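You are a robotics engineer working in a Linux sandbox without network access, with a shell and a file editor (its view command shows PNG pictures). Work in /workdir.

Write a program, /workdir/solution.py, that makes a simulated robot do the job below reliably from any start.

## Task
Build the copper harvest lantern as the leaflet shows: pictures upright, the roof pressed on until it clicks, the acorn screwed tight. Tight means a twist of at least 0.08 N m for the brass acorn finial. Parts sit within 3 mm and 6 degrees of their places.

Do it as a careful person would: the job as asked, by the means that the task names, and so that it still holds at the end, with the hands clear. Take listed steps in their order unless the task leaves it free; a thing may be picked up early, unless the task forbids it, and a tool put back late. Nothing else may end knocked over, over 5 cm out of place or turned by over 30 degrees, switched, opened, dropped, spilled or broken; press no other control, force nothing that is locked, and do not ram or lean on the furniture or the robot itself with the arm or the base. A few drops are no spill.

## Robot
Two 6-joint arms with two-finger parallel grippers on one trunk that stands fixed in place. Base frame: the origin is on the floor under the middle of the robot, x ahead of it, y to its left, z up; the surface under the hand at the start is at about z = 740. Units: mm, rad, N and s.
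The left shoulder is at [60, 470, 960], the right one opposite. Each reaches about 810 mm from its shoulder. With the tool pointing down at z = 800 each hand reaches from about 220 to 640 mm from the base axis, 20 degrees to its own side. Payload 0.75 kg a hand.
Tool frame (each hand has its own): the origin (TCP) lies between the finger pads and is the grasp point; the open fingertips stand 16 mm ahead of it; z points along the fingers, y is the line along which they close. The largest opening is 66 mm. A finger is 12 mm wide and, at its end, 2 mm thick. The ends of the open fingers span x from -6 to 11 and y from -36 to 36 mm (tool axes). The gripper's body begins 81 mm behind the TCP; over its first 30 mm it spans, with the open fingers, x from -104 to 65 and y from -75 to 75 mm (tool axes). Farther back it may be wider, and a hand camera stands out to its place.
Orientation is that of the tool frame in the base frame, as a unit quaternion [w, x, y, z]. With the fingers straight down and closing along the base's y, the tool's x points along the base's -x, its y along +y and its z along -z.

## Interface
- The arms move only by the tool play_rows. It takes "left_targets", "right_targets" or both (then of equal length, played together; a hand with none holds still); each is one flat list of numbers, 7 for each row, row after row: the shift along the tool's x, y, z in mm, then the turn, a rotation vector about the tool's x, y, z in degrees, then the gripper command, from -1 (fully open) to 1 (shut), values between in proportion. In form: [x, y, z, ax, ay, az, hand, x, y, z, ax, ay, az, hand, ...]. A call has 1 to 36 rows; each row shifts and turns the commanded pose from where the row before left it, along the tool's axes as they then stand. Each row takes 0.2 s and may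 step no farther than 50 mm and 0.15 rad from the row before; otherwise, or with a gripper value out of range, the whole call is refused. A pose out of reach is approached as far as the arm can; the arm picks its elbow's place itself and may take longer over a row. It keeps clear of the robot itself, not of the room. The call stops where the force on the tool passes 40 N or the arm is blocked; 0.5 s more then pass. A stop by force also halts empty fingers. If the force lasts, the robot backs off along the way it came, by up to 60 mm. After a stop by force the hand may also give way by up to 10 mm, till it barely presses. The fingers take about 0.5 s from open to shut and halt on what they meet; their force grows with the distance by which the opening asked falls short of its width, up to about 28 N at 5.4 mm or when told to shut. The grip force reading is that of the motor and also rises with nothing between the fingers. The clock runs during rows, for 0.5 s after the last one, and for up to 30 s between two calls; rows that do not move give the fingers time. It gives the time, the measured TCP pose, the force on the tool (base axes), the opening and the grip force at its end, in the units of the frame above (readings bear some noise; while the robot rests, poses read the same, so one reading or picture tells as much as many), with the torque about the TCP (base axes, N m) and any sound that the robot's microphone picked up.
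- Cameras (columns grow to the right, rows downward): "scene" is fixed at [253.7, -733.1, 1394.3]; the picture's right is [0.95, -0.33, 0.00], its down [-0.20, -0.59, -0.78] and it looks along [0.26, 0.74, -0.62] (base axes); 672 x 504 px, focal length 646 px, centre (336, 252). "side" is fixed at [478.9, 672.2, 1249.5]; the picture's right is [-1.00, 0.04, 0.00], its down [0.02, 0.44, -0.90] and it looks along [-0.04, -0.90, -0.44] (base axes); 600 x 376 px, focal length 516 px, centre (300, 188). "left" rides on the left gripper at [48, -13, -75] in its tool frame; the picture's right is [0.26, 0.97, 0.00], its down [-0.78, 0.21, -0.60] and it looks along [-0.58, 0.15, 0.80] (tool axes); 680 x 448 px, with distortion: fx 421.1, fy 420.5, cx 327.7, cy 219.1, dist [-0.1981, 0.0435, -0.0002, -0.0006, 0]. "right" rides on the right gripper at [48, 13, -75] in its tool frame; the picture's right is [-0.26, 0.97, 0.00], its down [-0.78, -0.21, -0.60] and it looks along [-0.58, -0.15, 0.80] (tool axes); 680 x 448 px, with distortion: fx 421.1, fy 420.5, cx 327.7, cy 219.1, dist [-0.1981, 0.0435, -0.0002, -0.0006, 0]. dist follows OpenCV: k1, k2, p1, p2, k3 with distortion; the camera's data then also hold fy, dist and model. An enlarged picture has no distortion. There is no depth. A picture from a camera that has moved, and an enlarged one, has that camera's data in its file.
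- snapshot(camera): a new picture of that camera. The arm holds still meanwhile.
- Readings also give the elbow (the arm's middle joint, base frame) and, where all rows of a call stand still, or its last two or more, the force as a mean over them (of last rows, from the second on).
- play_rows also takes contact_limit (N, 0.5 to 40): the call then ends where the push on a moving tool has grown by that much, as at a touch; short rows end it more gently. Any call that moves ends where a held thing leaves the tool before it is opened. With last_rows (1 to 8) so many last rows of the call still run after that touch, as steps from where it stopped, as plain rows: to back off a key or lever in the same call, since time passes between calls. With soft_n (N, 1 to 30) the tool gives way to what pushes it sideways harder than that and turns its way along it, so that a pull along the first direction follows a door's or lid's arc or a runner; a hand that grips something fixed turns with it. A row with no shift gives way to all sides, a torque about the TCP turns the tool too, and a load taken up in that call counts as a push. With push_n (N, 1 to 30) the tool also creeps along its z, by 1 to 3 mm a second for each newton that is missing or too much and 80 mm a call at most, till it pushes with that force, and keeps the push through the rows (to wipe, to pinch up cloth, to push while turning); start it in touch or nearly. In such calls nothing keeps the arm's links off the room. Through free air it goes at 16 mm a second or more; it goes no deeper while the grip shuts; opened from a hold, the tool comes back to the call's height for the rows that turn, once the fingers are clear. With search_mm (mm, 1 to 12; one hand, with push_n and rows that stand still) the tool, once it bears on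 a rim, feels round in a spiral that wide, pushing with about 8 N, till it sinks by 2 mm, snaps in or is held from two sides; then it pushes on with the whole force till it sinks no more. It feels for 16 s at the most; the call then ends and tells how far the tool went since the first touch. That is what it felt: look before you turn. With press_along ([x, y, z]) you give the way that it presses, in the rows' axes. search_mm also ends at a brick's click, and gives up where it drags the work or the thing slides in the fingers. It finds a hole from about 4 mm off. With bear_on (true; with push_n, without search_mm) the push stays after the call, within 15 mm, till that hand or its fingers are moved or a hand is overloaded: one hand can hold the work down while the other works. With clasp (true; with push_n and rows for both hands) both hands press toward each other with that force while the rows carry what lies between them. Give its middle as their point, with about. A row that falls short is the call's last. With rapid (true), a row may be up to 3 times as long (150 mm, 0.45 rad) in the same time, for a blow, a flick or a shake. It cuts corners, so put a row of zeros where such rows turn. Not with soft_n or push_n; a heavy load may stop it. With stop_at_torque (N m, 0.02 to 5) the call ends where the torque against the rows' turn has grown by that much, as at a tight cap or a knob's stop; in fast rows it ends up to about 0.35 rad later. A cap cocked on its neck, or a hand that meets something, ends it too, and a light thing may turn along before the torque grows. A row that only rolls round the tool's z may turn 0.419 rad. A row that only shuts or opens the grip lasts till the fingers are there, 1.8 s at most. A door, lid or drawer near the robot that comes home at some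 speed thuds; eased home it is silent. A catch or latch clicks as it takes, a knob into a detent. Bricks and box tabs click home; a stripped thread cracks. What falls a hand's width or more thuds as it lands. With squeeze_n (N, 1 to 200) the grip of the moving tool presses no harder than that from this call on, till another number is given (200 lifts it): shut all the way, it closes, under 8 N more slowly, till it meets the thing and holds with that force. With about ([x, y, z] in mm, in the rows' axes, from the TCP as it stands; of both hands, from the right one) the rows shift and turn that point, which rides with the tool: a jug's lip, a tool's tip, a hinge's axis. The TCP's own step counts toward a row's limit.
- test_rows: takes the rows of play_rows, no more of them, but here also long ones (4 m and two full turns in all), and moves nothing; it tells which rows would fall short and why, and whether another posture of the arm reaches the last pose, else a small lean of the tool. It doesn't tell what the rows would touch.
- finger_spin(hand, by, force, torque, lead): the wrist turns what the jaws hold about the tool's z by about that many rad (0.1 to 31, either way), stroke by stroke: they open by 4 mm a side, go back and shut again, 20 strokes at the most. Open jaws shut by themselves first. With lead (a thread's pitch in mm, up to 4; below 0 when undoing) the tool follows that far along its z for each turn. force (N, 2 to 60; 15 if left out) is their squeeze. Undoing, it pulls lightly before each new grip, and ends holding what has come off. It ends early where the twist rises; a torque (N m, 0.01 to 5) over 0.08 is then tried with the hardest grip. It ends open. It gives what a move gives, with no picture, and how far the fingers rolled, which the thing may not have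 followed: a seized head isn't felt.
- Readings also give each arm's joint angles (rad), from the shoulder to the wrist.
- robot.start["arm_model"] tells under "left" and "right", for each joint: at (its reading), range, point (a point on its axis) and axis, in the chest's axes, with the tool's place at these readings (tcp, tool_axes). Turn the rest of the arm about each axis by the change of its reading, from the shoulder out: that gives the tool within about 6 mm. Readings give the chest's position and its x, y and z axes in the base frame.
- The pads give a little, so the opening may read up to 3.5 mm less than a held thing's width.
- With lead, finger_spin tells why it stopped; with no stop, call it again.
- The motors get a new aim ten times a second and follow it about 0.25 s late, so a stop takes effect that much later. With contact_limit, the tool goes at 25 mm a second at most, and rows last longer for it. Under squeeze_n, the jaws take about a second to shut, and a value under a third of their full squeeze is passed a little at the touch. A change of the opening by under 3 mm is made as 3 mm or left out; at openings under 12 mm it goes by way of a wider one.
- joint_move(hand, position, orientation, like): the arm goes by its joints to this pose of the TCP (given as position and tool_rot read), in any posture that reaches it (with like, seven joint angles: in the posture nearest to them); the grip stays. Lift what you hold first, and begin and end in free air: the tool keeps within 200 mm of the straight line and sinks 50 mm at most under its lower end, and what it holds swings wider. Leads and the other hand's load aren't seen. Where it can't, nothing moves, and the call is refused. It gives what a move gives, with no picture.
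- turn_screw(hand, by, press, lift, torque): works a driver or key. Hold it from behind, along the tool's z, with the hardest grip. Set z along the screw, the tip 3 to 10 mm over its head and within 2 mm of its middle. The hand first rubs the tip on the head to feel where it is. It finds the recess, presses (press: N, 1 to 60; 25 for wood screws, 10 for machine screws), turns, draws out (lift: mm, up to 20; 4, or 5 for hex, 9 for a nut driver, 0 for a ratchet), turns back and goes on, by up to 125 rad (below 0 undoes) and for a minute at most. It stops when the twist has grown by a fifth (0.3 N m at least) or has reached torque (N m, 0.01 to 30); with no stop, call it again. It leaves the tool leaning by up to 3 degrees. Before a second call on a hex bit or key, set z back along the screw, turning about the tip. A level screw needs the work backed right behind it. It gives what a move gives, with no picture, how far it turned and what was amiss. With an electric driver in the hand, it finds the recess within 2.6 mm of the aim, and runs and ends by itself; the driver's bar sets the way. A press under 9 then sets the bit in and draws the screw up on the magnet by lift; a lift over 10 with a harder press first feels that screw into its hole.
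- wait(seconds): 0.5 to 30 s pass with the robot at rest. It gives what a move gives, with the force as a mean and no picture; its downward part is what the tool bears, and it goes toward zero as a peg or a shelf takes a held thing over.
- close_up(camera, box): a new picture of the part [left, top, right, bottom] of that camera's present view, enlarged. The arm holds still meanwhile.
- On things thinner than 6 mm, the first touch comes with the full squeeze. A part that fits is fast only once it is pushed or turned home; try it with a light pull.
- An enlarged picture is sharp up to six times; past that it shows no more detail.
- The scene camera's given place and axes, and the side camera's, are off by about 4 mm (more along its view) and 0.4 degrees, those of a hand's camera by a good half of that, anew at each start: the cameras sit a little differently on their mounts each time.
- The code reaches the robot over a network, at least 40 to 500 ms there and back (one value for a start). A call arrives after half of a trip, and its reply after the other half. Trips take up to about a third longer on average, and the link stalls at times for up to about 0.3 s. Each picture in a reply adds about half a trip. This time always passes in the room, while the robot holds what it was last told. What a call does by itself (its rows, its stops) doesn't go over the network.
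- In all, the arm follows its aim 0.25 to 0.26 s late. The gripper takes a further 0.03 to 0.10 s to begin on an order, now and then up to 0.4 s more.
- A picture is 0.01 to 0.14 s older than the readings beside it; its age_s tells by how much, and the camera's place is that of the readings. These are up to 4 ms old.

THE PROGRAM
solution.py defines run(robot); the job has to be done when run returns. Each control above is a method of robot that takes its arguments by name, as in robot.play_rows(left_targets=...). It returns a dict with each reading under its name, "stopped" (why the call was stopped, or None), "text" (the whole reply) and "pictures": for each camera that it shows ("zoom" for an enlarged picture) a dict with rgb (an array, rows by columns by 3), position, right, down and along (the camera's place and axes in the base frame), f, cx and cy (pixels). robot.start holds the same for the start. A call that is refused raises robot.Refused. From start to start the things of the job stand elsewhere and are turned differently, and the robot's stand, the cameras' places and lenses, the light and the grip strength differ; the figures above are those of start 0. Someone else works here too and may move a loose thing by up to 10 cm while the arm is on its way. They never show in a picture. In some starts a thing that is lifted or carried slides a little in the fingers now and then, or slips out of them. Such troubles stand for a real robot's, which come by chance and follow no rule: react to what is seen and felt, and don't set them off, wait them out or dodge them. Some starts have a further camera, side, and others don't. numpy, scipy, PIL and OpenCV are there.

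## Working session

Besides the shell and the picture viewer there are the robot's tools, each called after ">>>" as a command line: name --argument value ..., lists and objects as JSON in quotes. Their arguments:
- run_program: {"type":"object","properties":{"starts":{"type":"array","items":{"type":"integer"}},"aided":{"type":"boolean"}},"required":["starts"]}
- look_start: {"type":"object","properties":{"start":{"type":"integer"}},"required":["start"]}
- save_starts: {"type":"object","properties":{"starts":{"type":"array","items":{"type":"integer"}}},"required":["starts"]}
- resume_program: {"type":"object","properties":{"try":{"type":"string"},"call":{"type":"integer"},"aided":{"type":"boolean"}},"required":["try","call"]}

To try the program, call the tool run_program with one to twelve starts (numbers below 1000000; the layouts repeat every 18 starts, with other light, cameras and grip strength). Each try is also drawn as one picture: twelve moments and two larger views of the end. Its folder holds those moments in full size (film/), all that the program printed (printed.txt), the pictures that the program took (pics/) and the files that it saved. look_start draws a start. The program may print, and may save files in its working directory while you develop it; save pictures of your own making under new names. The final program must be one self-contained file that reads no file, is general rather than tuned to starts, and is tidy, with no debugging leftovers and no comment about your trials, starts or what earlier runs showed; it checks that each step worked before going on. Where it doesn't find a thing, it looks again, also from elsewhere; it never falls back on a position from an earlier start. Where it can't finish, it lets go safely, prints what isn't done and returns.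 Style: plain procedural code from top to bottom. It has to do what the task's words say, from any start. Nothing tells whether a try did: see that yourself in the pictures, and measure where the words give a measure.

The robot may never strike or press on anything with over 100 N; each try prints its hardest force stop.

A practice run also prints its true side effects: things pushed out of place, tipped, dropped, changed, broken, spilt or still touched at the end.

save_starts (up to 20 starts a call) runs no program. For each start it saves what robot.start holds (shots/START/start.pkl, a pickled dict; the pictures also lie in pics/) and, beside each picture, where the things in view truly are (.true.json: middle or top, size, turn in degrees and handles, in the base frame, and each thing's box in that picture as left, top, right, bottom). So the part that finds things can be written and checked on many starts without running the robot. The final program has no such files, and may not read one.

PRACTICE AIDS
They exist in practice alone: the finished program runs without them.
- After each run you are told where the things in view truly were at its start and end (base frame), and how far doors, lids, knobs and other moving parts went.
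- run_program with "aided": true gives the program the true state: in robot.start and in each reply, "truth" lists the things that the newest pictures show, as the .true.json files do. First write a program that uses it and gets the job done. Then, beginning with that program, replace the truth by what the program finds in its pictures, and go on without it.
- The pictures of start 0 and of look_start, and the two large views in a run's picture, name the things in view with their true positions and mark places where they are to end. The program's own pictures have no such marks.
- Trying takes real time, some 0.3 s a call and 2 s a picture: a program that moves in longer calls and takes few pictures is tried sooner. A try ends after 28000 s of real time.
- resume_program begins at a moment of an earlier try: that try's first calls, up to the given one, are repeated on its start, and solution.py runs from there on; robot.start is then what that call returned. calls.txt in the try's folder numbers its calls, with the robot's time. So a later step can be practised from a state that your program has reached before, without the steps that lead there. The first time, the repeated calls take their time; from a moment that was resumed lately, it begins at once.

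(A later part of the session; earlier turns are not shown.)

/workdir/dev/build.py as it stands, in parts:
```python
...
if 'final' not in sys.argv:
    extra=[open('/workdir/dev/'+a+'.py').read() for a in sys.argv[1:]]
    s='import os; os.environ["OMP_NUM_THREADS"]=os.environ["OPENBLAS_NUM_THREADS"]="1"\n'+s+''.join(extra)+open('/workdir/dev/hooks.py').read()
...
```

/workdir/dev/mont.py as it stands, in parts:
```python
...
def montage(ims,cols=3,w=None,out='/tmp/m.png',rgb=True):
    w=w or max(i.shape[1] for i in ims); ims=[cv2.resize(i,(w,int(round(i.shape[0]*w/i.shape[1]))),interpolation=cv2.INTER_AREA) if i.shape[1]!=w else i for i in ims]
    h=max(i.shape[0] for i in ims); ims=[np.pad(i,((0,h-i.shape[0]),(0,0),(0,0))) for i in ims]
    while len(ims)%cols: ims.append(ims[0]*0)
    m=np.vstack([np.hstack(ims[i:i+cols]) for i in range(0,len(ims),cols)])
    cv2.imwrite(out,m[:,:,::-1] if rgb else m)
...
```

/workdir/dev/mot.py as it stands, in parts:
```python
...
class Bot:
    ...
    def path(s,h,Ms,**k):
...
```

>>> run_program --starts '[100,101,102,103,104,105,106,107,108,109,114,116]'

```text
start 100: the program ran to its end; ended at 1400 s after 921 calls; force stops 0; side effects: none; picture: runs/034_start100/film.png
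truly, at the start (base frame, mm): copper lantern frame middle [550.0, -1.0, 804.0], turned -77.0 degrees; slim flameless candle middle [424.0, 32.0, 787.0], turned 144.0 degrees; red berry ring middle [435.0, 136.0, 746.0], turned -27.0 degrees; wide pumpkin pane middle [481.0, -189.0, 803.0], turned -75.0 degrees; wide pumpkin pane middle [407.0, -209.0, 803.0], turned -75.0 degrees; narrow leaf pane middle [444.0, -199.0, 803.0], turned -75.0 degrees; narrow leaf pane middle [371.0, -219.0, 803.0], turned -75.0 degrees; copper lantern roof middle [504.0, 331.0, 772.0], turned -144.0 degrees; brass acorn finial middle [358.0, -66.0, 752.0], turned -127.0 degrees; pane holder middle [428.0, -203.0, 752.0], turned -75.0 degrees
truly, at the end (base frame, mm): copper lantern frame middle [301.0, -35.0, 804.0], turned -86.0 degrees; slim flameless candle middle [301.0, -35.0, 803.0], turned 65.0 degrees; red berry ring middle [302.0, -36.0, 768.0], turned -155.0 degrees; wide pumpkin pane middle [265.0, -37.0, 811.0], turned 94.0 degrees; wide pumpkin pane middle [337.0, -32.0, 811.0], turned -86.0 degrees; narrow leaf pane middle [304.0, -82.0, 811.0], turned 4.0 degrees; narrow leaf pane middle [298.0, 13.0, 811.0], turned -176.0 degrees; copper lantern roof middle [301.0, -35.0, 894.0], turned 94.0 degrees; brass acorn finial middle [301.0, -35.0, 936.0], turned 142.0 degrees
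Trouble: the left hand cannot reach that far.
The lantern is built.

start 101: the program ran to its end; ended at 1647 s after 890 calls; force stops 1, the hardest at 40 N; side effects: none; picture: runs/034_start101/film.png
truly, at the start (base frame, mm): copper lantern frame middle [417.0, 94.0, 804.0], turned -7.0 degrees; slim flameless candle middle [439.0, 196.0, 787.0], turned -61.0 degrees; red berry ring middle [552.0, 71.0, 746.0], turned 139.0 degrees; wide pumpkin pane middle [563.0, -113.0, 803.0], turned -93.0 degrees; wide pumpkin pane middle [487.0, -109.0, 803.0], turned -93.0 degrees; narrow leaf pane middle [525.0, -111.0, 803.0], turned -93.0 degrees; narrow leaf pane middle [449.0, -106.0, 803.0], turned -93.0 degrees; copper lantern roof middle [615.0, 299.0, 772.0], turned -79.0 degrees; brass acorn finial middle [306.0, 149.0, 752.0], turned 177.0 degrees; pane holder middle [508.0, -110.0, 752.0], turned -93.0 degrees
truly, at the end (base frame, mm): copper lantern frame middle [294.0, -24.0, 804.0], turned -23.0 degrees; slim flameless candle middle [294.0, -24.0, 803.0], turned 94.0 degrees; red berry ring middle [294.0, -23.0, 768.0], turned -98.0 degrees; wide pumpkin pane middle [280.0, -57.0, 811.0], turned 157.0 degrees; wide pumpkin pane middle [308.0, 9.0, 811.0], turned 157.0 degrees; narrow leaf pane middle [250.0, -4.0, 811.0], turned 67.0 degrees; narrow leaf pane middle [338.0, -43.0, 811.0], turned 67.0 degrees; copper lantern roof middle [294.0, -24.0, 894.0], turned 157.0 degrees; brass acorn finial middle [294.0, -24.0, 936.0], turned 84.0 degrees
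Trouble: the acorn is not where it was.
The lantern is built.

start 102: the program ran to its end; ended at 1340 s after 768 calls; force stops 0; side effects: none; picture: runs/034_start102/film.png
truly, at the start (base frame, mm): copper lantern frame middle [252.0, 204.0, 804.0], turned -33.0 degrees; slim flameless candle middle [456.0, 231.0, 787.0], turned -135.0 degrees; red berry ring middle [601.0, 304.0, 746.0], turned 2.0 degrees; wide pumpkin pane middle [448.0, 12.0, 803.0], turned -93.0 degrees; wide pumpkin pane middle [372.0, 15.0, 803.0], turned -93.0 degrees; narrow leaf pane middle [410.0, 13.0, 803.0], turned -93.0 degrees; narrow leaf pane middle [334.0, 17.0, 803.0], turned -93.0 degrees; copper lantern roof middle [369.0, 450.0, 772.0], turned -173.0 degrees; brass acorn finial middle [596.0, 72.0, 752.0], turned 97.0 degrees; pane holder middle [393.0, 14.0, 752.0], turned -93.0 degrees; lantern leaflet middle [782.0, 162.0, 873.0], turned -97.0 degrees
truly, at the end (base frame, mm): copper lantern frame middle [267.0, 202.0, 804.0], turned -49.0 degrees; slim flameless candle middle [268.0, 202.0, 803.0], turned -180.0 degrees; red berry ring middle [267.0, 203.0, 768.0], turned -162.0 degrees; wide pumpkin pane middle [240.0, 179.0, 811.0], turned 131.0 degrees; wide pumpkin pane middle [294.0, 227.0, 811.0], turned 131.0 degrees; narrow leaf pane middle [236.0, 239.0, 811.0], turned -139.0 degrees; narrow leaf pane middle [299.0, 166.0, 811.0], turned -139.0 degrees; copper lantern roof middle [267.0, 202.0, 894.0], turned 131.0 degrees; brass acorn finial middle [267.0, 202.0, 936.0], turned -130.0 degrees
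Trouble: the frame is not where it was.
The lantern is built.

start 103: the program ran to its end; ended at 1692 s after 978 calls; force stops 0; side effects: none; picture: runs/034_start103/film.png
truly, at the start (base frame, mm): copper lantern frame middle [563.0, 38.0, 804.0], turned -13.0 degrees; slim flameless candle middle [284.0, 20.0, 787.0], turned -95.0 degrees; red berry ring middle [432.0, 227.0, 746.0], turned 146.0 degrees; wide pumpkin pane middle [471.0, -188.0, 803.0], turned -79.0 degrees; wide pumpkin pane middle [397.0, -203.0, 803.0], turned -79.0 degrees; narrow leaf pane middle [434.0, -195.0, 803.0], turned -79.0 degrees; narrow leaf pane middle [359.0, -210.0, 803.0], turned -79.0 degrees; copper lantern roof middle [589.0, 267.0, 772.0], turned -148.0 degrees; brass acorn finial middle [390.0, 94.0, 752.0], turned 94.0 degrees; pane holder middle [417.0, -198.0, 752.0], turned -79.0 degrees
truly, at the end (base frame, mm): copper lantern frame middle [289.0, -23.0, 804.0], turned -19.0 degrees; slim flameless candle middle [289.0, -23.0, 803.0], turned -102.0 degrees; red berry ring middle [289.0, -23.0, 768.0], turned -95.0 degrees; wide pumpkin pane middle [277.0, -57.0, 811.0], turned 161.0 degrees; wide pumpkin pane middle [300.0, 11.0, 811.0], turned 161.0 degrees; narrow leaf pane middle [243.0, -7.0, 811.0], turned 71.0 degrees; narrow leaf pane middle [334.0, -39.0, 811.0], turned 71.0 degrees; copper lantern roof middle [289.0, -23.0, 894.0], turned 161.0 degrees; brass acorn finial middle [289.0, -23.0, 936.0], turned -9.0 degrees
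Trouble: the acorn is not where it was.
Trouble: no hand can move the acorn.
Trouble: no hand can move the acorn.
Trouble: no hand can move the acorn.
The lantern is built.

start 104: the program ran to its end; ended at 1618 s after 971 calls; force stops 0; side effects: none; picture: runs/034_start104/film.png
truly, at the start (base frame, mm): copper lantern frame middle [313.0, -72.0, 804.0], turned 141.0 degrees; slim flameless candle middle [633.0, 304.0, 787.0], turned -134.0 degrees; red berry ring middle [492.0, 293.0, 746.0], turned 152.0 degrees; wide pumpkin pane middle [558.0, -236.0, 803.0], turned -119.0 degrees; wide pumpkin pane middle [492.0, -200.0, 803.0], turned -119.0 degrees; narrow leaf pane middle [525.0, -218.0, 803.0], turned -119.0 degrees; narrow leaf pane middle [458.0, -181.0, 803.0], turned -119.0 degrees; copper lantern roof middle [514.0, 91.0, 772.0], turned -142.0 degrees; brass acorn finial middle [407.0, 154.0, 752.0], turned -147.0 degrees
truly, at the end (base frame, mm): copper lantern frame middle [300.0, -27.0, 804.0], turned 122.0 degrees; slim flameless candle middle [300.0, -28.0, 803.0], turned -176.0 degrees; red berry ring middle [301.0, -28.0, 768.0], turned 60.0 degrees; wide pumpkin pane middle [269.0, -47.0, 811.0], turned 122.0 degrees; wide pumpkin pane middle [330.0, -8.0, 811.0], turned 122.0 degrees; narrow leaf pane middle [275.0, 14.0, 811.0], turned -148.0 degrees; narrow leaf pane middle [326.0, -68.0, 811.0], turned -148.0 degrees; copper lantern roof middle [300.0, -27.0, 894.0], turned 122.0 degrees; brass acorn finial middle [300.0, -27.0, 936.0], turned -30.0 degrees
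The lantern is built.

start 105: the program ran to its end; ended at 545 s after 308 calls; force stops 0; side effects: none; picture: runs/034_start105/film.png
truly, at the start (base frame, mm): copper lantern frame middle [583.0, 141.0, 804.0], turned -63.0 degrees; slim flameless candle middle [460.0, 178.0, 787.0], turned -43.0 degrees; red berry ring middle [315.0, 242.0, 746.0], turned -48.0 degrees; wide pumpkin pane middle [546.0, -70.0, 803.0], turned -58.0 degrees; wide pumpkin pane middle [482.0, -110.0, 803.0], turned -58.0 degrees; narrow leaf pane middle [514.0, -90.0, 803.0], turned -58.0 degrees; narrow leaf pane middle [450.0, -130.0, 803.0], turned -58.0 degrees; copper lantern roof middle [404.0, 444.0, 772.0], turned 108.0 degrees; brass acorn finial middle [319.0, 63.0, 752.0], turned -121.0 degrees; large orange stacking pumpkin middle [530.0, -1000.0, 762.0], turned -90.0 degrees
truly, at the end (base frame, mm): copper lantern frame middle [285.0, -23.0, 804.0], turned -62.0 degrees; slim flameless candle middle [285.0, -23.0, 803.0], turned -91.0 degrees; red berry ring middle [285.0, -23.0, 768.0], turned -99.0 degrees; wide pumpkin pane middle [546.0, -70.0, 803.0], turned -58.0 degrees; wide pumpkin pane middle [482.0, -110.0, 803.0], turned -58.0 degrees; narrow leaf pane middle [514.0, -90.0, 803.0], turned -58.0 degrees; narrow leaf pane middle [450.0, -130.0, 803.0], turned -58.0 degrees; copper lantern roof middle [404.0, 444.0, 772.0], turned 108.0 degrees; brass acorn finial middle [493.0, -22.0, 752.0], turned 119.0 degrees
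Trouble: a move was stopped: stopped in row 15 (right hand): the held thing left the tool; the commanded pose is now the measured one.
Trouble: no hand can move the acorn.
Trouble: no hand can move the acorn.
Trouble: no hand can move the acorn.
Trouble: no hand can move the acorn.
Trouble: no hand can move the acorn.
Trouble: no hand can move the acorn.
Giving up: no hand can move the acorn.
Not done: bring the panes in reach; slide the first pumpkin pane in; slide the second pumpkin pane in; slide the first leaf pane in; put the holder back; slide the second leaf pane in; press the roof on until it clicks; screw the acorn on tight.

start 106: the program ran to its end; ended at 1259 s after 881 calls; force stops 0; side effects: none; picture: runs/034_start106/film.png
truly, at the start (base frame, mm): copper lantern frame middle [518.0, 60.0, 804.0], turned -113.0 degrees; slim flameless candle middle [279.0, -70.0, 787.0], turned 122.0 degrees; red berry ring middle [284.0, 6.0, 746.0], turned -7.0 degrees; wide pumpkin pane middle [600.0, -169.0, 803.0], turned -99.0 degrees; wide pumpkin pane middle [525.0, -157.0, 803.0], turned -99.0 degrees; narrow leaf pane middle [562.0, -163.0, 803.0], turned -99.0 degrees; narrow leaf pane middle [487.0, -151.0, 803.0], turned -99.0 degrees; copper lantern roof middle [349.0, 205.0, 772.0], turned -161.0 degrees; brass acorn finial middle [299.0, -139.0, 752.0], turned -115.0 degrees; pane holder middle [546.0, -160.0, 752.0], turned -99.0 degrees
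truly, at the end (base frame, mm): copper lantern frame middle [376.0, -73.0, 804.0], turned -120.0 degrees; slim flameless candle middle [375.0, -73.0, 803.0], turned -137.0 degrees; red berry ring middle [375.0, -73.0, 768.0], turned -53.0 degrees; wide pumpkin pane middle [407.0, -91.0, 811.0], turned -120.0 degrees; wide pumpkin pane middle [345.0, -55.0, 811.0], turned -120.0 degrees; narrow leaf pane middle [351.0, -115.0, 811.0], turned 150.0 degrees; narrow leaf pane middle [399.0, -32.0, 811.0], turned 150.0 degrees; copper lantern roof middle [376.0, -73.0, 894.0], turned 60.0 degrees; brass acorn finial middle [376.0, -73.0, 936.0], turned -15.0 degrees
The lantern is built.

start 107: the program ran to its end; ended at 1728 s after 1000 calls; force stops 0; side effects: none; picture: runs/034_start107/film.png
truly, at the start (base frame, mm): copper lantern frame middle [409.0, 48.0, 804.0], turned -67.0 degrees; slim flameless candle middle [581.0, -10.0, 787.0], turned 112.0 degrees; red berry ring middle [357.0, 366.0, 746.0], turned -91.0 degrees; wide pumpkin pane middle [636.0, -117.0, 803.0], turned -67.0 degrees; wide pumpkin pane middle [565.0, -146.0, 803.0], turned -67.0 degrees; narrow leaf pane middle [600.0, -131.0, 803.0], turned -67.0 degrees; narrow leaf pane middle [530.0, -160.0, 803.0], turned -67.0 degrees; copper lantern roof middle [593.0, 282.0, 772.0], turned -39.0 degrees; brass acorn finial middle [596.0, 115.0, 752.0], turned -169.0 degrees
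truly, at the end (base frame, mm): copper lantern frame middle [295.0, -23.0, 804.0], turned -128.0 degrees; slim flameless candle middle [294.0, -24.0, 803.0], turned -132.0 degrees; red berry ring middle [295.0, -25.0, 768.0], turned 160.0 degrees; wide pumpkin pane middle [266.0, -1.0, 811.0], turned -127.0 degrees; wide pumpkin pane middle [323.0, -45.0, 811.0], turned -127.0 degrees; narrow leaf pane middle [265.0, -61.0, 811.0], turned -37.0 degrees; narrow leaf pane middle [324.0, 15.0, 811.0], turned 143.0 degrees; copper lantern roof middle [295.0, -23.0, 894.0], turned -127.0 degrees; brass acorn finial middle [295.0, -23.0, 936.0], turned -113.0 degrees
Trouble: the left hand cannot reach that far.
Trouble: the acorn is not where it was.
The lantern is built.

start 108: the program ran to its end; ended at 1377 s after 944 calls; force stops 0; side effects: none; picture: runs/034_start108/film.png
truly, at the start (base frame, mm): copper lantern frame middle [433.0, -64.0, 804.0], turned -108.0 degrees; slim flameless candle middle [303.0, -191.0, 787.0], turned 74.0 degrees; red berry ring middle [483.0, 68.0, 746.0], turned 41.0 degrees; wide pumpkin pane middle [543.0, -274.0, 803.0], turned -110.0 degrees; wide pumpkin pane middle [471.0, -248.0, 803.0], turned -110.0 degrees; narrow leaf pane middle [507.0, -261.0, 803.0], turned -110.0 degrees; narrow leaf pane middle [436.0, -234.0, 803.0], turned -110.0 degrees; copper lantern roof middle [625.0, 83.0, 772.0], turned -98.0 degrees; brass acorn finial middle [638.0, -207.0, 752.0], turned 47.0 degrees; pane holder middle [491.0, -255.0, 752.0], turned -110.0 degrees
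truly, at the end (base frame, mm): copper lantern frame middle [317.0, -27.0, 804.0], turned -128.0 degrees; slim flameless candle middle [317.0, -27.0, 803.0], turned -167.0 degrees; red berry ring middle [318.0, -28.0, 768.0], turned -92.0 degrees; wide pumpkin pane middle [345.0, -50.0, 811.0], turned 52.0 degrees; wide pumpkin pane middle [289.0, -5.0, 811.0], turned -128.0 degrees; narrow leaf pane middle [288.0, -65.0, 811.0], turned -38.0 degrees; narrow leaf pane middle [347.0, 10.0, 811.0], turned 142.0 degrees; copper lantern roof middle [317.0, -27.0, 894.0], turned -128.0 degrees; brass acorn finial middle [317.0, -27.0, 936.0], turned -45.0 degrees
Trouble: no hand can bring the acorn to its place.
The lantern is built.

start 109: the program ran to its end; ended at 1413 s after 880 calls; force stops 0; side effects: none; picture: runs/034_start109/film.png
truly, at the start (base frame, mm): copper lantern frame middle [458.0, 52.0, 804.0], turned -42.0 degrees; slim flameless candle middle [276.0, 93.0, 787.0], turned -42.0 degrees; red berry ring middle [551.0, 213.0, 746.0], turned 6.0 degrees; wide pumpkin pane middle [588.0, -102.0, 803.0], turned -81.0 degrees; wide pumpkin pane middle [513.0, -113.0, 803.0], turned -81.0 degrees; narrow leaf pane middle [550.0, -107.0, 803.0], turned -81.0 degrees; narrow leaf pane middle [475.0, -119.0, 803.0], turned -81.0 degrees; copper lantern roof middle [536.0, 405.0, 772.0], turned -162.0 degrees; brass acorn finial middle [579.0, 22.0, 752.0], turned 39.0 degrees
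truly, at the end (base frame, mm): copper lantern frame middle [293.0, -37.0, 804.0], turned -45.0 degrees; slim flameless candle middle [293.0, -37.0, 803.0], turned 12.0 degrees; red berry ring middle [292.0, -36.0, 768.0], turned -142.0 degrees; wide pumpkin pane middle [267.0, -62.0, 811.0], turned -45.0 degrees; wide pumpkin pane middle [319.0, -12.0, 811.0], turned -45.0 degrees; narrow leaf pane middle [259.0, -2.0, 811.0], turned 45.0 degrees; narrow leaf pane middle [326.0, -71.0, 811.0], turned 45.0 degrees; copper lantern roof middle [293.0, -37.0, 894.0], turned 134.0 degrees; brass acorn finial middle [293.0, -37.0, 936.0], turned -21.0 degrees
The lantern is built.

start 114: the program ran to its end; ended at 1967 s after 998 calls; force stops 0; side effects: none; picture: runs/034_start114/film.png
truly, at the start (base frame, mm): copper lantern frame middle [501.0, 47.0, 804.0], turned -84.0 degrees; slim flameless candle middle [566.0, -207.0, 787.0], turned 51.0 degrees; red berry ring middle [495.0, 190.0, 746.0], turned -21.0 degrees; wide pumpkin pane middle [457.0, -183.0, 803.0], turned -77.0 degrees; wide pumpkin pane middle [383.0, -200.0, 803.0], turned -77.0 degrees; narrow leaf pane middle [420.0, -192.0, 803.0], turned -77.0 degrees; narrow leaf pane middle [346.0, -209.0, 803.0], turned -77.0 degrees; copper lantern roof middle [360.0, 67.0, 772.0], turned 82.0 degrees; brass acorn finial middle [430.0, -75.0, 752.0], turned -124.0 degrees; pane holder middle [403.0, -196.0, 752.0], turned -77.0 degrees
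truly, at the end (base frame, mm): copper lantern frame middle [282.0, -34.0, 804.0], turned -93.0 degrees; slim flameless candle middle [282.0, -34.0, 803.0], turned 124.0 degrees; red berry ring middle [280.0, -43.0, 825.0], turned -172.0 degrees; wide pumpkin pane middle [246.0, -33.0, 811.0], turned 87.0 degrees; wide pumpkin pane middle [318.0, -36.0, 811.0], turned 87.0 degrees; narrow leaf pane middle [279.0, -81.0, 811.0], turned -3.0 degrees; narrow leaf pane middle [285.0, 14.0, 811.0], turned 177.0 degrees; copper lantern roof middle [282.0, -34.0, 894.0], turned 87.0 degrees; brass acorn finial middle [282.0, -34.0, 936.0], turned 10.0 degrees
Trouble: the roof is not where it was.
Trouble: a move was stopped: stopped in row 22 (left hand): the held thing left the tool; the commanded pose is now the measured one.
Trouble: a move was stopped: stopped in row 6 (left hand): the held thing left the tool; the commanded pose is now the measured one.
The lantern is built.

start 116: the program ran to its end; ended at 1465 s after 882 calls; force stops 0; side effects: none; picture: runs/034_start116/film.png
truly, at the start (base frame, mm): copper lantern frame middle [641.0, 336.0, 804.0], turned 30.0 degrees; slim flameless candle middle [640.0, -31.0, 787.0], turned 99.0 degrees; red berry ring middle [454.0, 206.0, 746.0], turned -143.0 degrees; wide pumpkin pane middle [533.0, -150.0, 803.0], turned -92.0 degrees; wide pumpkin pane middle [457.0, -148.0, 803.0], turned -92.0 degrees; narrow leaf pane middle [495.0, -149.0, 803.0], turned -92.0 degrees; narrow leaf pane middle [419.0, -147.0, 803.0], turned -92.0 degrees; copper lantern roof middle [382.0, 51.0, 772.0], turned -4.0 degrees; brass acorn finial middle [371.0, 248.0, 752.0], turned 92.0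 degrees; pane holder middle [479.0, -148.0, 752.0], turned -92.0 degrees
truly, at the end (base frame, mm): copper lantern frame middle [297.0, -21.0, 804.0], turned 27.0 degrees; slim flameless candle middle [297.0, -21.0, 803.0], turned -108.0 degrees; red berry ring middle [297.0, -21.0, 768.0], turned -43.0 degrees; wide pumpkin pane middle [314.0, -53.0, 811.0], turned 27.0 degrees; wide pumpkin pane middle [281.0, 11.0, 811.0], turned 27.0 degrees; narrow leaf pane middle [255.0, -43.0, 811.0], turned -63.0 degrees; narrow leaf pane middle [340.0, 1.0, 811.0], turned 116.0 degrees; copper lantern roof middle [297.0, -21.0, 894.0], turned 27.0 degrees; brass acorn finial middle [297.0, -21.0, 936.0], turned 169.0 degrees
Trouble: the roof is not where it was.
The lantern is built.
```

```bash
cd /workdir && cp solution.py keep/final_034.py && cp -r src keep/src_034 && ls runs/034_start114 && ls runs/034_start114/pics | wc -l && grep -n -iE "stopped|left the tool|heard" runs/034_start114/calls.txt | cut -c1-220 | head -20; head -c 900 runs/034_start114/calls.txt; echo; grep -n -iE "stopped|force" runs/034_start101/calls.txt | cut -c1-260 | head
```

```text
calls.txt
film
film.png
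pics
printed.txt
solution.py
700
1 6.7 s play_rows
2 8.0 s joint_move
3 13.6 s play_rows
4 14.7 s joint_move
5 15.2 s snapshot
6 15.8 s snapshot
7 23.9 s play_rows
8 24.2 s snapshot
9 28.2 s play_rows
10 28.6 s snapshot
11 35.0 s play_rows
12 35.4 s snapshot
13 38.4 s play_rows
14 38.8 s snapshot
15 44.5 s play_rows
16 44.9 s snapshot
17 50.4 s play_rows
18 50.8 s snapshot
19 56.8 s play_rows
20 65.0 s play_rows
21 65.4 s snapshot
22 69.3 s play_rows
23 69.7 s snapshot
24 76.2 s play_rows
25 76.5 s snapshot
26 79.4 s play_rows
27 79.8 s snapshot
28 85.5 s play_rows
29 85.9 s snapshot
30 91.4 s play_rows
31 91.7 s snapshot
32 97.0 s play_rows
33 114.0 s snapshot
34 114.5 s snapshot
35 124.4 s play_rows
36 125.5 s play_rows
37 125.9 s snapshot
38 126.4 s close_up
39 127.0 s close_up
40 128.7 s play_rows
41 130.5 s play_rows
42 132.0 s play_rows
43 133.5 s play_rows
44 133.8 s snapshot
45 134.4 s close_up
46 134.9 s close_
```

View /workdir/runs/034_start114/film.png

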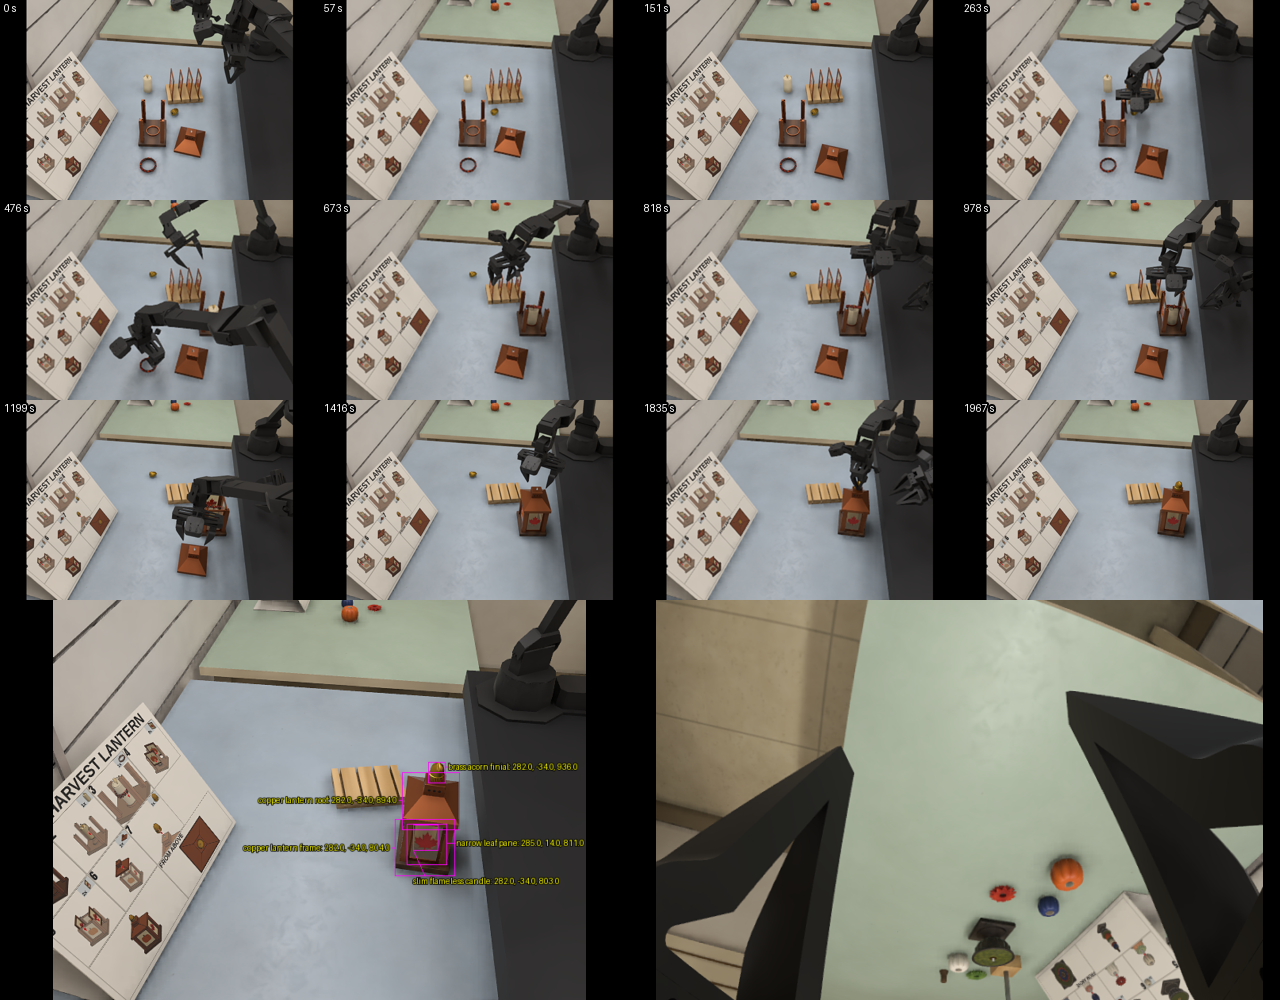

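```bash
cd /workdir && awk '$2>440 && $2<700' runs/034_start114/calls.txt | awk '{printf "%s:%s:%s ", $1,int($2),substr($4,1,4)}'; echo; ls runs/034_start114/pics | grep png | awk -F_ '$1>235 && $1<330' | tr '\n' ' '; cat dev/mont.py
```

```text
203:440:play 204:441:play 205:443:wait 206:445:play 207:447:play 208:448:play 209:449:clos 210:449:clos 211:450:clos 212:450:clos 213:451:snap 214:452:snap 215:462:play 216:467:play 217:468:snap 218:468:clos 219:469:clos 220:469:clos 221:471:play 222:473:play 223:474:play 224:475:snap 225:475:clos 226:476:clos 227:476:clos 228:479:play 229:481:play 230:483:play 231:484:wait 232:486:play 233:488:play 234:494:play 235:495:wait 236:497:play 237:498:play 238:500:play 239:501:play 240:501:snap 241:502:snap 242:510:play 243:516:play 244:517:snap 245:517:snap 246:525:play 247:526:snap 248:530:play 249:530:snap 250:537:play 251:537:snap 252:540:play 253:540:snap 254:546:play 255:546:snap 256:552:play 257:552:snap 258:558:play 259:567:play 260:567:snap 261:571:play 262:571:snap 263:578:play 264:578:snap 265:581:play 266:581:snap 267:587:play 268:588:snap 269:593:play 270:593:snap 271:599:play 272:603:play 273:603:snap 274:604:snap 275:611:play 276:612:snap 277:616:play 278:616:snap 279:623:play 280:623:snap 281:626:play 282:626:snap 283:632:play 284:633:snap 285:638:play 286:639:snap 287:645:play 288:653:play 289:653:snap 290:657:play 291:657:snap 292:664:play 293:664:snap 294:667:play 295:667:snap 296:673:play 297:673:snap 298:679:play 299:679:snap 300:685:play 301:689:play 302:689:snap 303:690:snap 304:697:play 305:697:snap 
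242_zoom.png 243_zoom.png 244_zoom.png 245_zoom.png 246_scene.png 247_side.png 250_left.png 251_zoom.png 252_zoom.png 253_zoom.png 257_left.png 258_zoom.png 260_zoom.png 261_zoom.png 275_scene.png 276_side.png 279_scene.png 280_side.png 282_left.png 284_left.png 286_left.png 288_left.png 291_left.png 293_left.png 296_right.png 298_right.png 301_right.png 303_right.png 305_right.png 307_right.png 310_scene.png 311_side.png 313_left.png 315_left.png 317_left.png 319_left.png 321_left.png 324_left.png 327_right.png 329_right.png import sys,pickle,cv2,numpy as np,glob
def montage(ims,cols=3,w=None,out='/tmp/m.png',rgb=True):
    w=w or max(i.shape[1] for i in ims); ims=[cv2.resize(i,(w,int(round(i.shape[0]*w/i.shape[1]))),interpolation=cv2.INTER_AREA) if i.shape[1]!=w else i for i in ims]
    h=max(i.shape[0] for i in ims); ims=[np.pad(i,((0,h-i.shape[0]),(0,0),(0,0))) for i in ims]
    while len(ims)%cols: ims.append(ims[0]*0)
    m=np.vstack([np.hstack(ims[i:i+cols]) for i in range(0,len(ims),cols)])
    cv2.imwrite(out,m[:,:,::-1] if rgb else m)
if __name__=='__main__':
    d=pickle.load(open(glob.glob(f'/workdir/runs/{sys.argv[1]}*/data.pkl')[0],'rb'))
    idx=eval(sys.argv[2]) if len(sys.argv)>2 else range(len(d['pics']))
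    print([(i,p['cam'],p['tag']) for i,p in enumerate(d['pics'])] if len(sys.argv)<3 else len(d['pics']))
    montage([d['pics'][i]['rgb'] for i in idx],int(sys.argv[3]) if len(sys.argv)>3 else 3,int(sys.argv[4]) if len(sys.argv)>4 else None)
```

```bash
cd /workdir && cat > dev/pics.py <<'EOF'
"""python3 dev/pics.py RUNDIR cols width name...  -> /tmp/m.png"""
import sys,cv2,glob
sys.path.insert(0,'/workdir/dev'); from mont import montage
d=glob.glob(f'/workdir/runs/{sys.argv[1]}*')[0]; ims=[]
for n in sys.argv[4:]:
    f=glob.glob(f'{d}/pics/{int(n):03d}_*.png')[0]; im=cv2.imread(f)
    w=int(sys.argv[3]); s=min(w/im.shape[1],0.8*w/im.shape[0]); im=cv2.resize(im,None,fx=s,fy=s,interpolation=cv2.INTER_AREA)
    im=cv2.copyMakeBorder(im,0,0,0,w-im.shape[1],0); cv2.putText(im,f.split('/')[-1][:-4],(4,16),0,.5,(0,255,255),1); ims.append(im)
montage(ims,int(sys.argv[2]),rgb=False)
EOF
awk '$2>690 && $2<860' runs/034_start114/calls.txt | awk '{printf "%s:%s:%s ", $1,int($2),substr($4,1,4)}'; ls runs/034_start114/pics | grep png | awk -F_ '$1>329 && $1<440' | tr '\n' ' '; python3 dev/pics.py 034_start114 3 460 257 258 275 276 279 280 282 296 301
```

```text
303:690:snap 304:697:play 305:697:snap 306:701:play 307:701:snap 308:708:play 309:708:snap 310:711:play 311:712:snap 312:718:play 313:718:snap 314:724:play 315:724:snap 316:731:play 317:738:play 318:738:snap 319:742:play 320:743:snap 321:749:play 322:749:snap 323:752:play 324:753:snap 325:758:play 326:759:snap 327:764:play 328:765:snap 329:771:play 330:772:snap 331:773:snap 332:774:snap 333:775:snap 334:777:join 335:784:play 336:790:play 337:790:snap 338:791:clos 339:791:clos 340:792:clos 341:794:play 342:796:play 343:796:snap 344:797:clos 345:797:clos 346:798:clos 347:800:play 348:802:play 349:803:play 350:805:play 351:806:wait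 352:808:play 353:811:play 354:817:play 355:818:clos 356:818:clos 357:819:clos 358:819:clos 359:823:play 360:824:play 361:826:play 362:827:play 363:829:play 364:830:play 365:832:play 366:832:clos 367:833:clos 368:833:clos 369:834:clos 370:838:play 371:843:play 372:844:play 373:845:play 374:847:wait 375:849:play 376:851:play 377:853:play 378:853:clos 379:854:clos 380:854:clos 381:855:clos 382:856:snap 383:856:snap 331_right.png 333_right.png 336_right.png 338_right.png 341_scene.png 342_side.png 344_left.png 346_left.png 348_left.png 350_left.png 352_left.png 354_left.png 358_right.png 360_right.png 362_right.png 364_right.png 366_right.png 368_right.png 371_scene.png 372_side.png 373_scene.png 374_side.png 378_right.png 379_zoom.png 380_zoom.png 381_zoom.png 384_right.png 385_zoom.png 386_zoom.png 387_zoom.png 397_zoom.png 398_zoom.png 399_zoom.png 400_zoom.png 408_zoom.png 409_zoom.png 410_zoom.png 411_zoom.png 420_zoom.png 421_zoom.png 422_zoom.png 423_zoom.png 424_scene.png 425_side.png 429_right.png 430_zoom.png 431_zoom.png 432_zoom.png 435_right.png 436_zoom.png 437_zoom.png 438_zoom.png 
```

View /tmp/m.png

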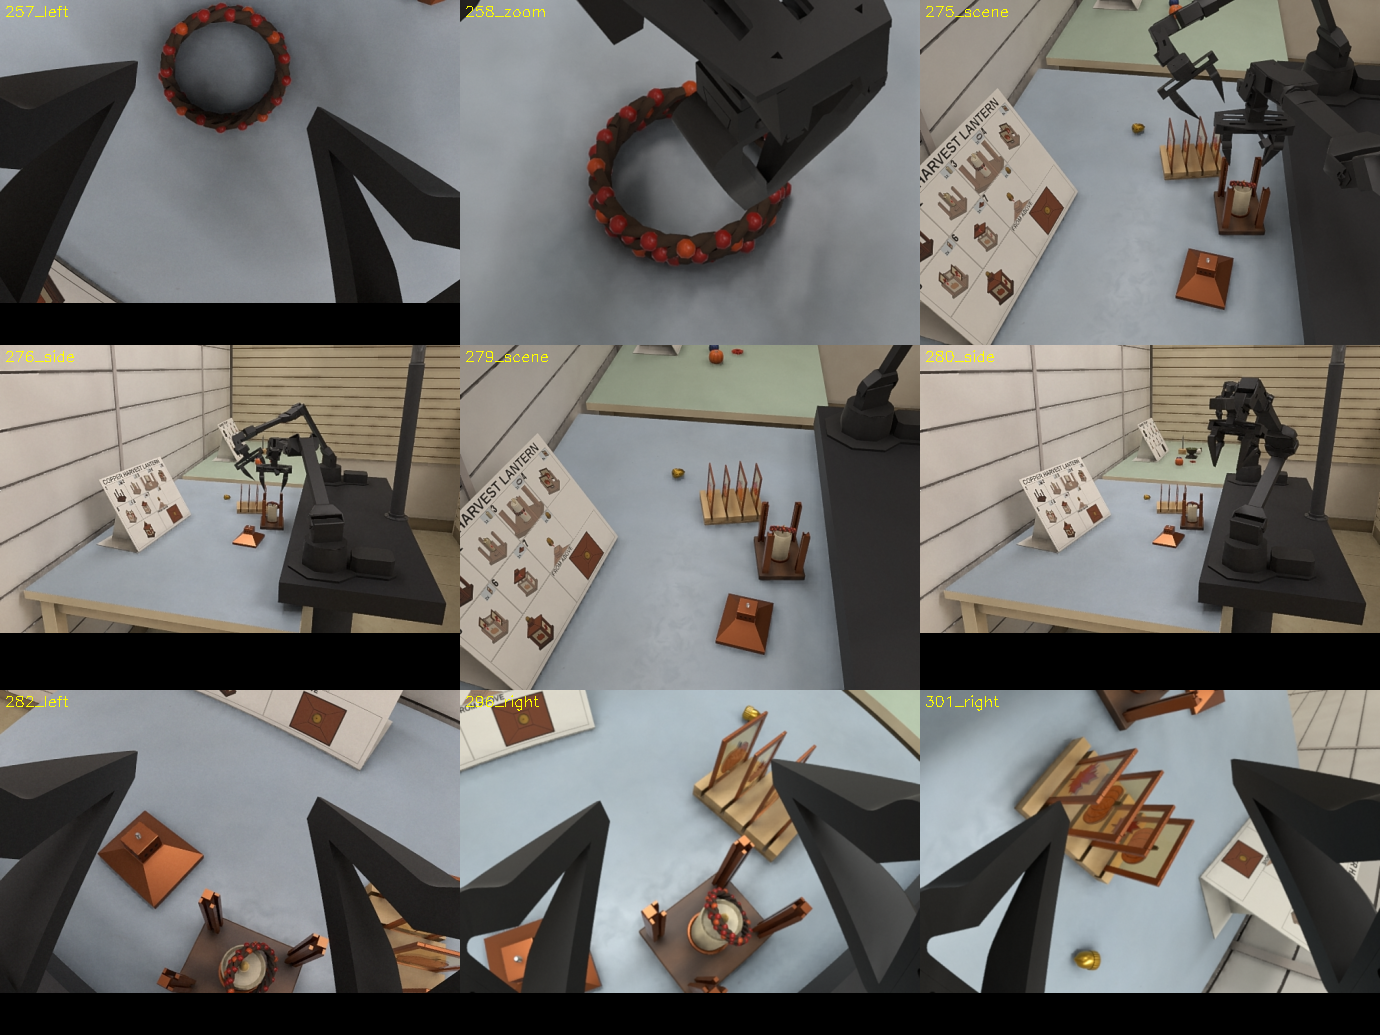

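```bash
cd /workdir && ls runs/034_start105/pics | grep png | tail -32 | tr '\n' ' '; for d in runs/02[5-9]_* runs/03[0-3]_*; do [ -f $d/log.txt ] && grep -B3 -A0 -E "left the tool|has left the fingers" $d/log.txt | grep -vE "^--" | cut -c1-110 | sed "s|^|${d##*/} |" | grep -E "took|Trouble" ; done | sed 's/a move was stopped: //' | cut -c1-130 | tail -60
```

```text
260_left.png 261_zoom.png 262_zoom.png 263_zoom.png 268_left.png 269_zoom.png 270_zoom.png 271_zoom.png 281_zoom.png 282_zoom.png 283_zoom.png 284_zoom.png 289_zoom.png 290_zoom.png 291_zoom.png 292_zoom.png 308_zoom.png 309_zoom.png 310_zoom.png 311_zoom.png 312_scene.png 313_side.png 317_scene.png 318_side.png 322_scene.png 323_side.png 327_scene.png 328_side.png 332_scene.png 333_side.png 337_scene.png 338_side.png 025_start2 [665]    took 25.8 [ 0.08 -0.49 -0.26  0.23 -0.24  0.19]
025_start2 [666] Trouble: stopped in row 6 (right hand): the held thing left the tool; the commanded 
025_start2 [1130] Trouble: stopped in row 5 (right hand): the held thing left the tool; the commanded
026_start1 [638]    took 25.8 [ 0.68  0.22  0.07  0.2   0.13 -0.07]
026_start1 [640] Trouble: stopped in row 4 (right hand): the held thing left the tool; the commanded 
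026_start3 [77]    took 38.6 [ 0.45  0.36 -0.19  0.2   0.08 -0.09]
026_start3 [79] Trouble: stopped in row 6 (right hand): the held thing left the tool; the commanded p
028_start13 [606]    took 25.8 [ 0.39 -0.15  1.05  0.09 -0.09 -0.14]
028_start13 [607] Trouble: stopped in row 6 (left hand): the held thing left the tool; the commanded p
028_start3 [76]    took 38.6 [1.43 0.25 0.01 0.17 0.3  0.2 ]
028_start3 [78] Trouble: stopped in row 5 (right hand): the held thing left the tool; the commanded p
028_start6 [112]    took 38.6 [1.64 0.45 1.18 0.01 0.16 0.06]
028_start6 [114] Trouble: stopped in row 5 (right hand): the held thing left the tool; the commanded 
029_start22 [113]    took 38.6 [ 0.08  0.47 -0.08  0.2   0.09  0.48]
029_start22 [115] Trouble: stopped in row 4 (right hand): the held thing left the tool; the commanded 
029_start22 [809]    took 25.9 [ 0.23 -0.96 -0.48 -0.03 -0.14 -0.2 ]
029_start22 [810] Trouble: stopped in row 6 (left hand): the held thing left the tool; the commanded p
029_start28 [676]    took 25.8 [ 0.91 -0.5  -0.06  0.17  0.12 -0.11]
029_start28 [679] Trouble: stopped in row 6 (right hand): the held thing left the tool; the commanded 
029_start29 [528]    took 23.2 [ 0.2   0.29 -0.42 -0.21 -0.    0.11]
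029_start29 [534] Trouble: stopped in row 6 (left hand): the held thing left the tool; the commanded p
032_start48 [494]    took 25.6 [ 1.25 -0.24  1.77  0.02  0.16  0.11]
032_start48 [496] Trouble: stopped in row 5 (left hand): the held thing left the tool; the commanded p
032_start49 [111]    took 38.5 [-0.1   0.51 -0.08 -0.04 -0.15 -0.18]
032_start49 [113] Trouble: stopped in row 5 (left hand): the held thing left the tool; the commanded p
033_start54 [651]    took 25.7 [ 0.41 -0.1   0.16  0.06  0.17  0.42] 
033_start54 [652] Trouble: stopped in row 6 (left hand): the held thing left the tool; the commanded p
033_start56 [677]    took 25.6 [ 0.76  0.01  0.36  0.07 -0.04 -0.18] 
033_start56 [678] Trouble: stopped in row 6 (right hand): the held thing left the tool; the commanded 
```

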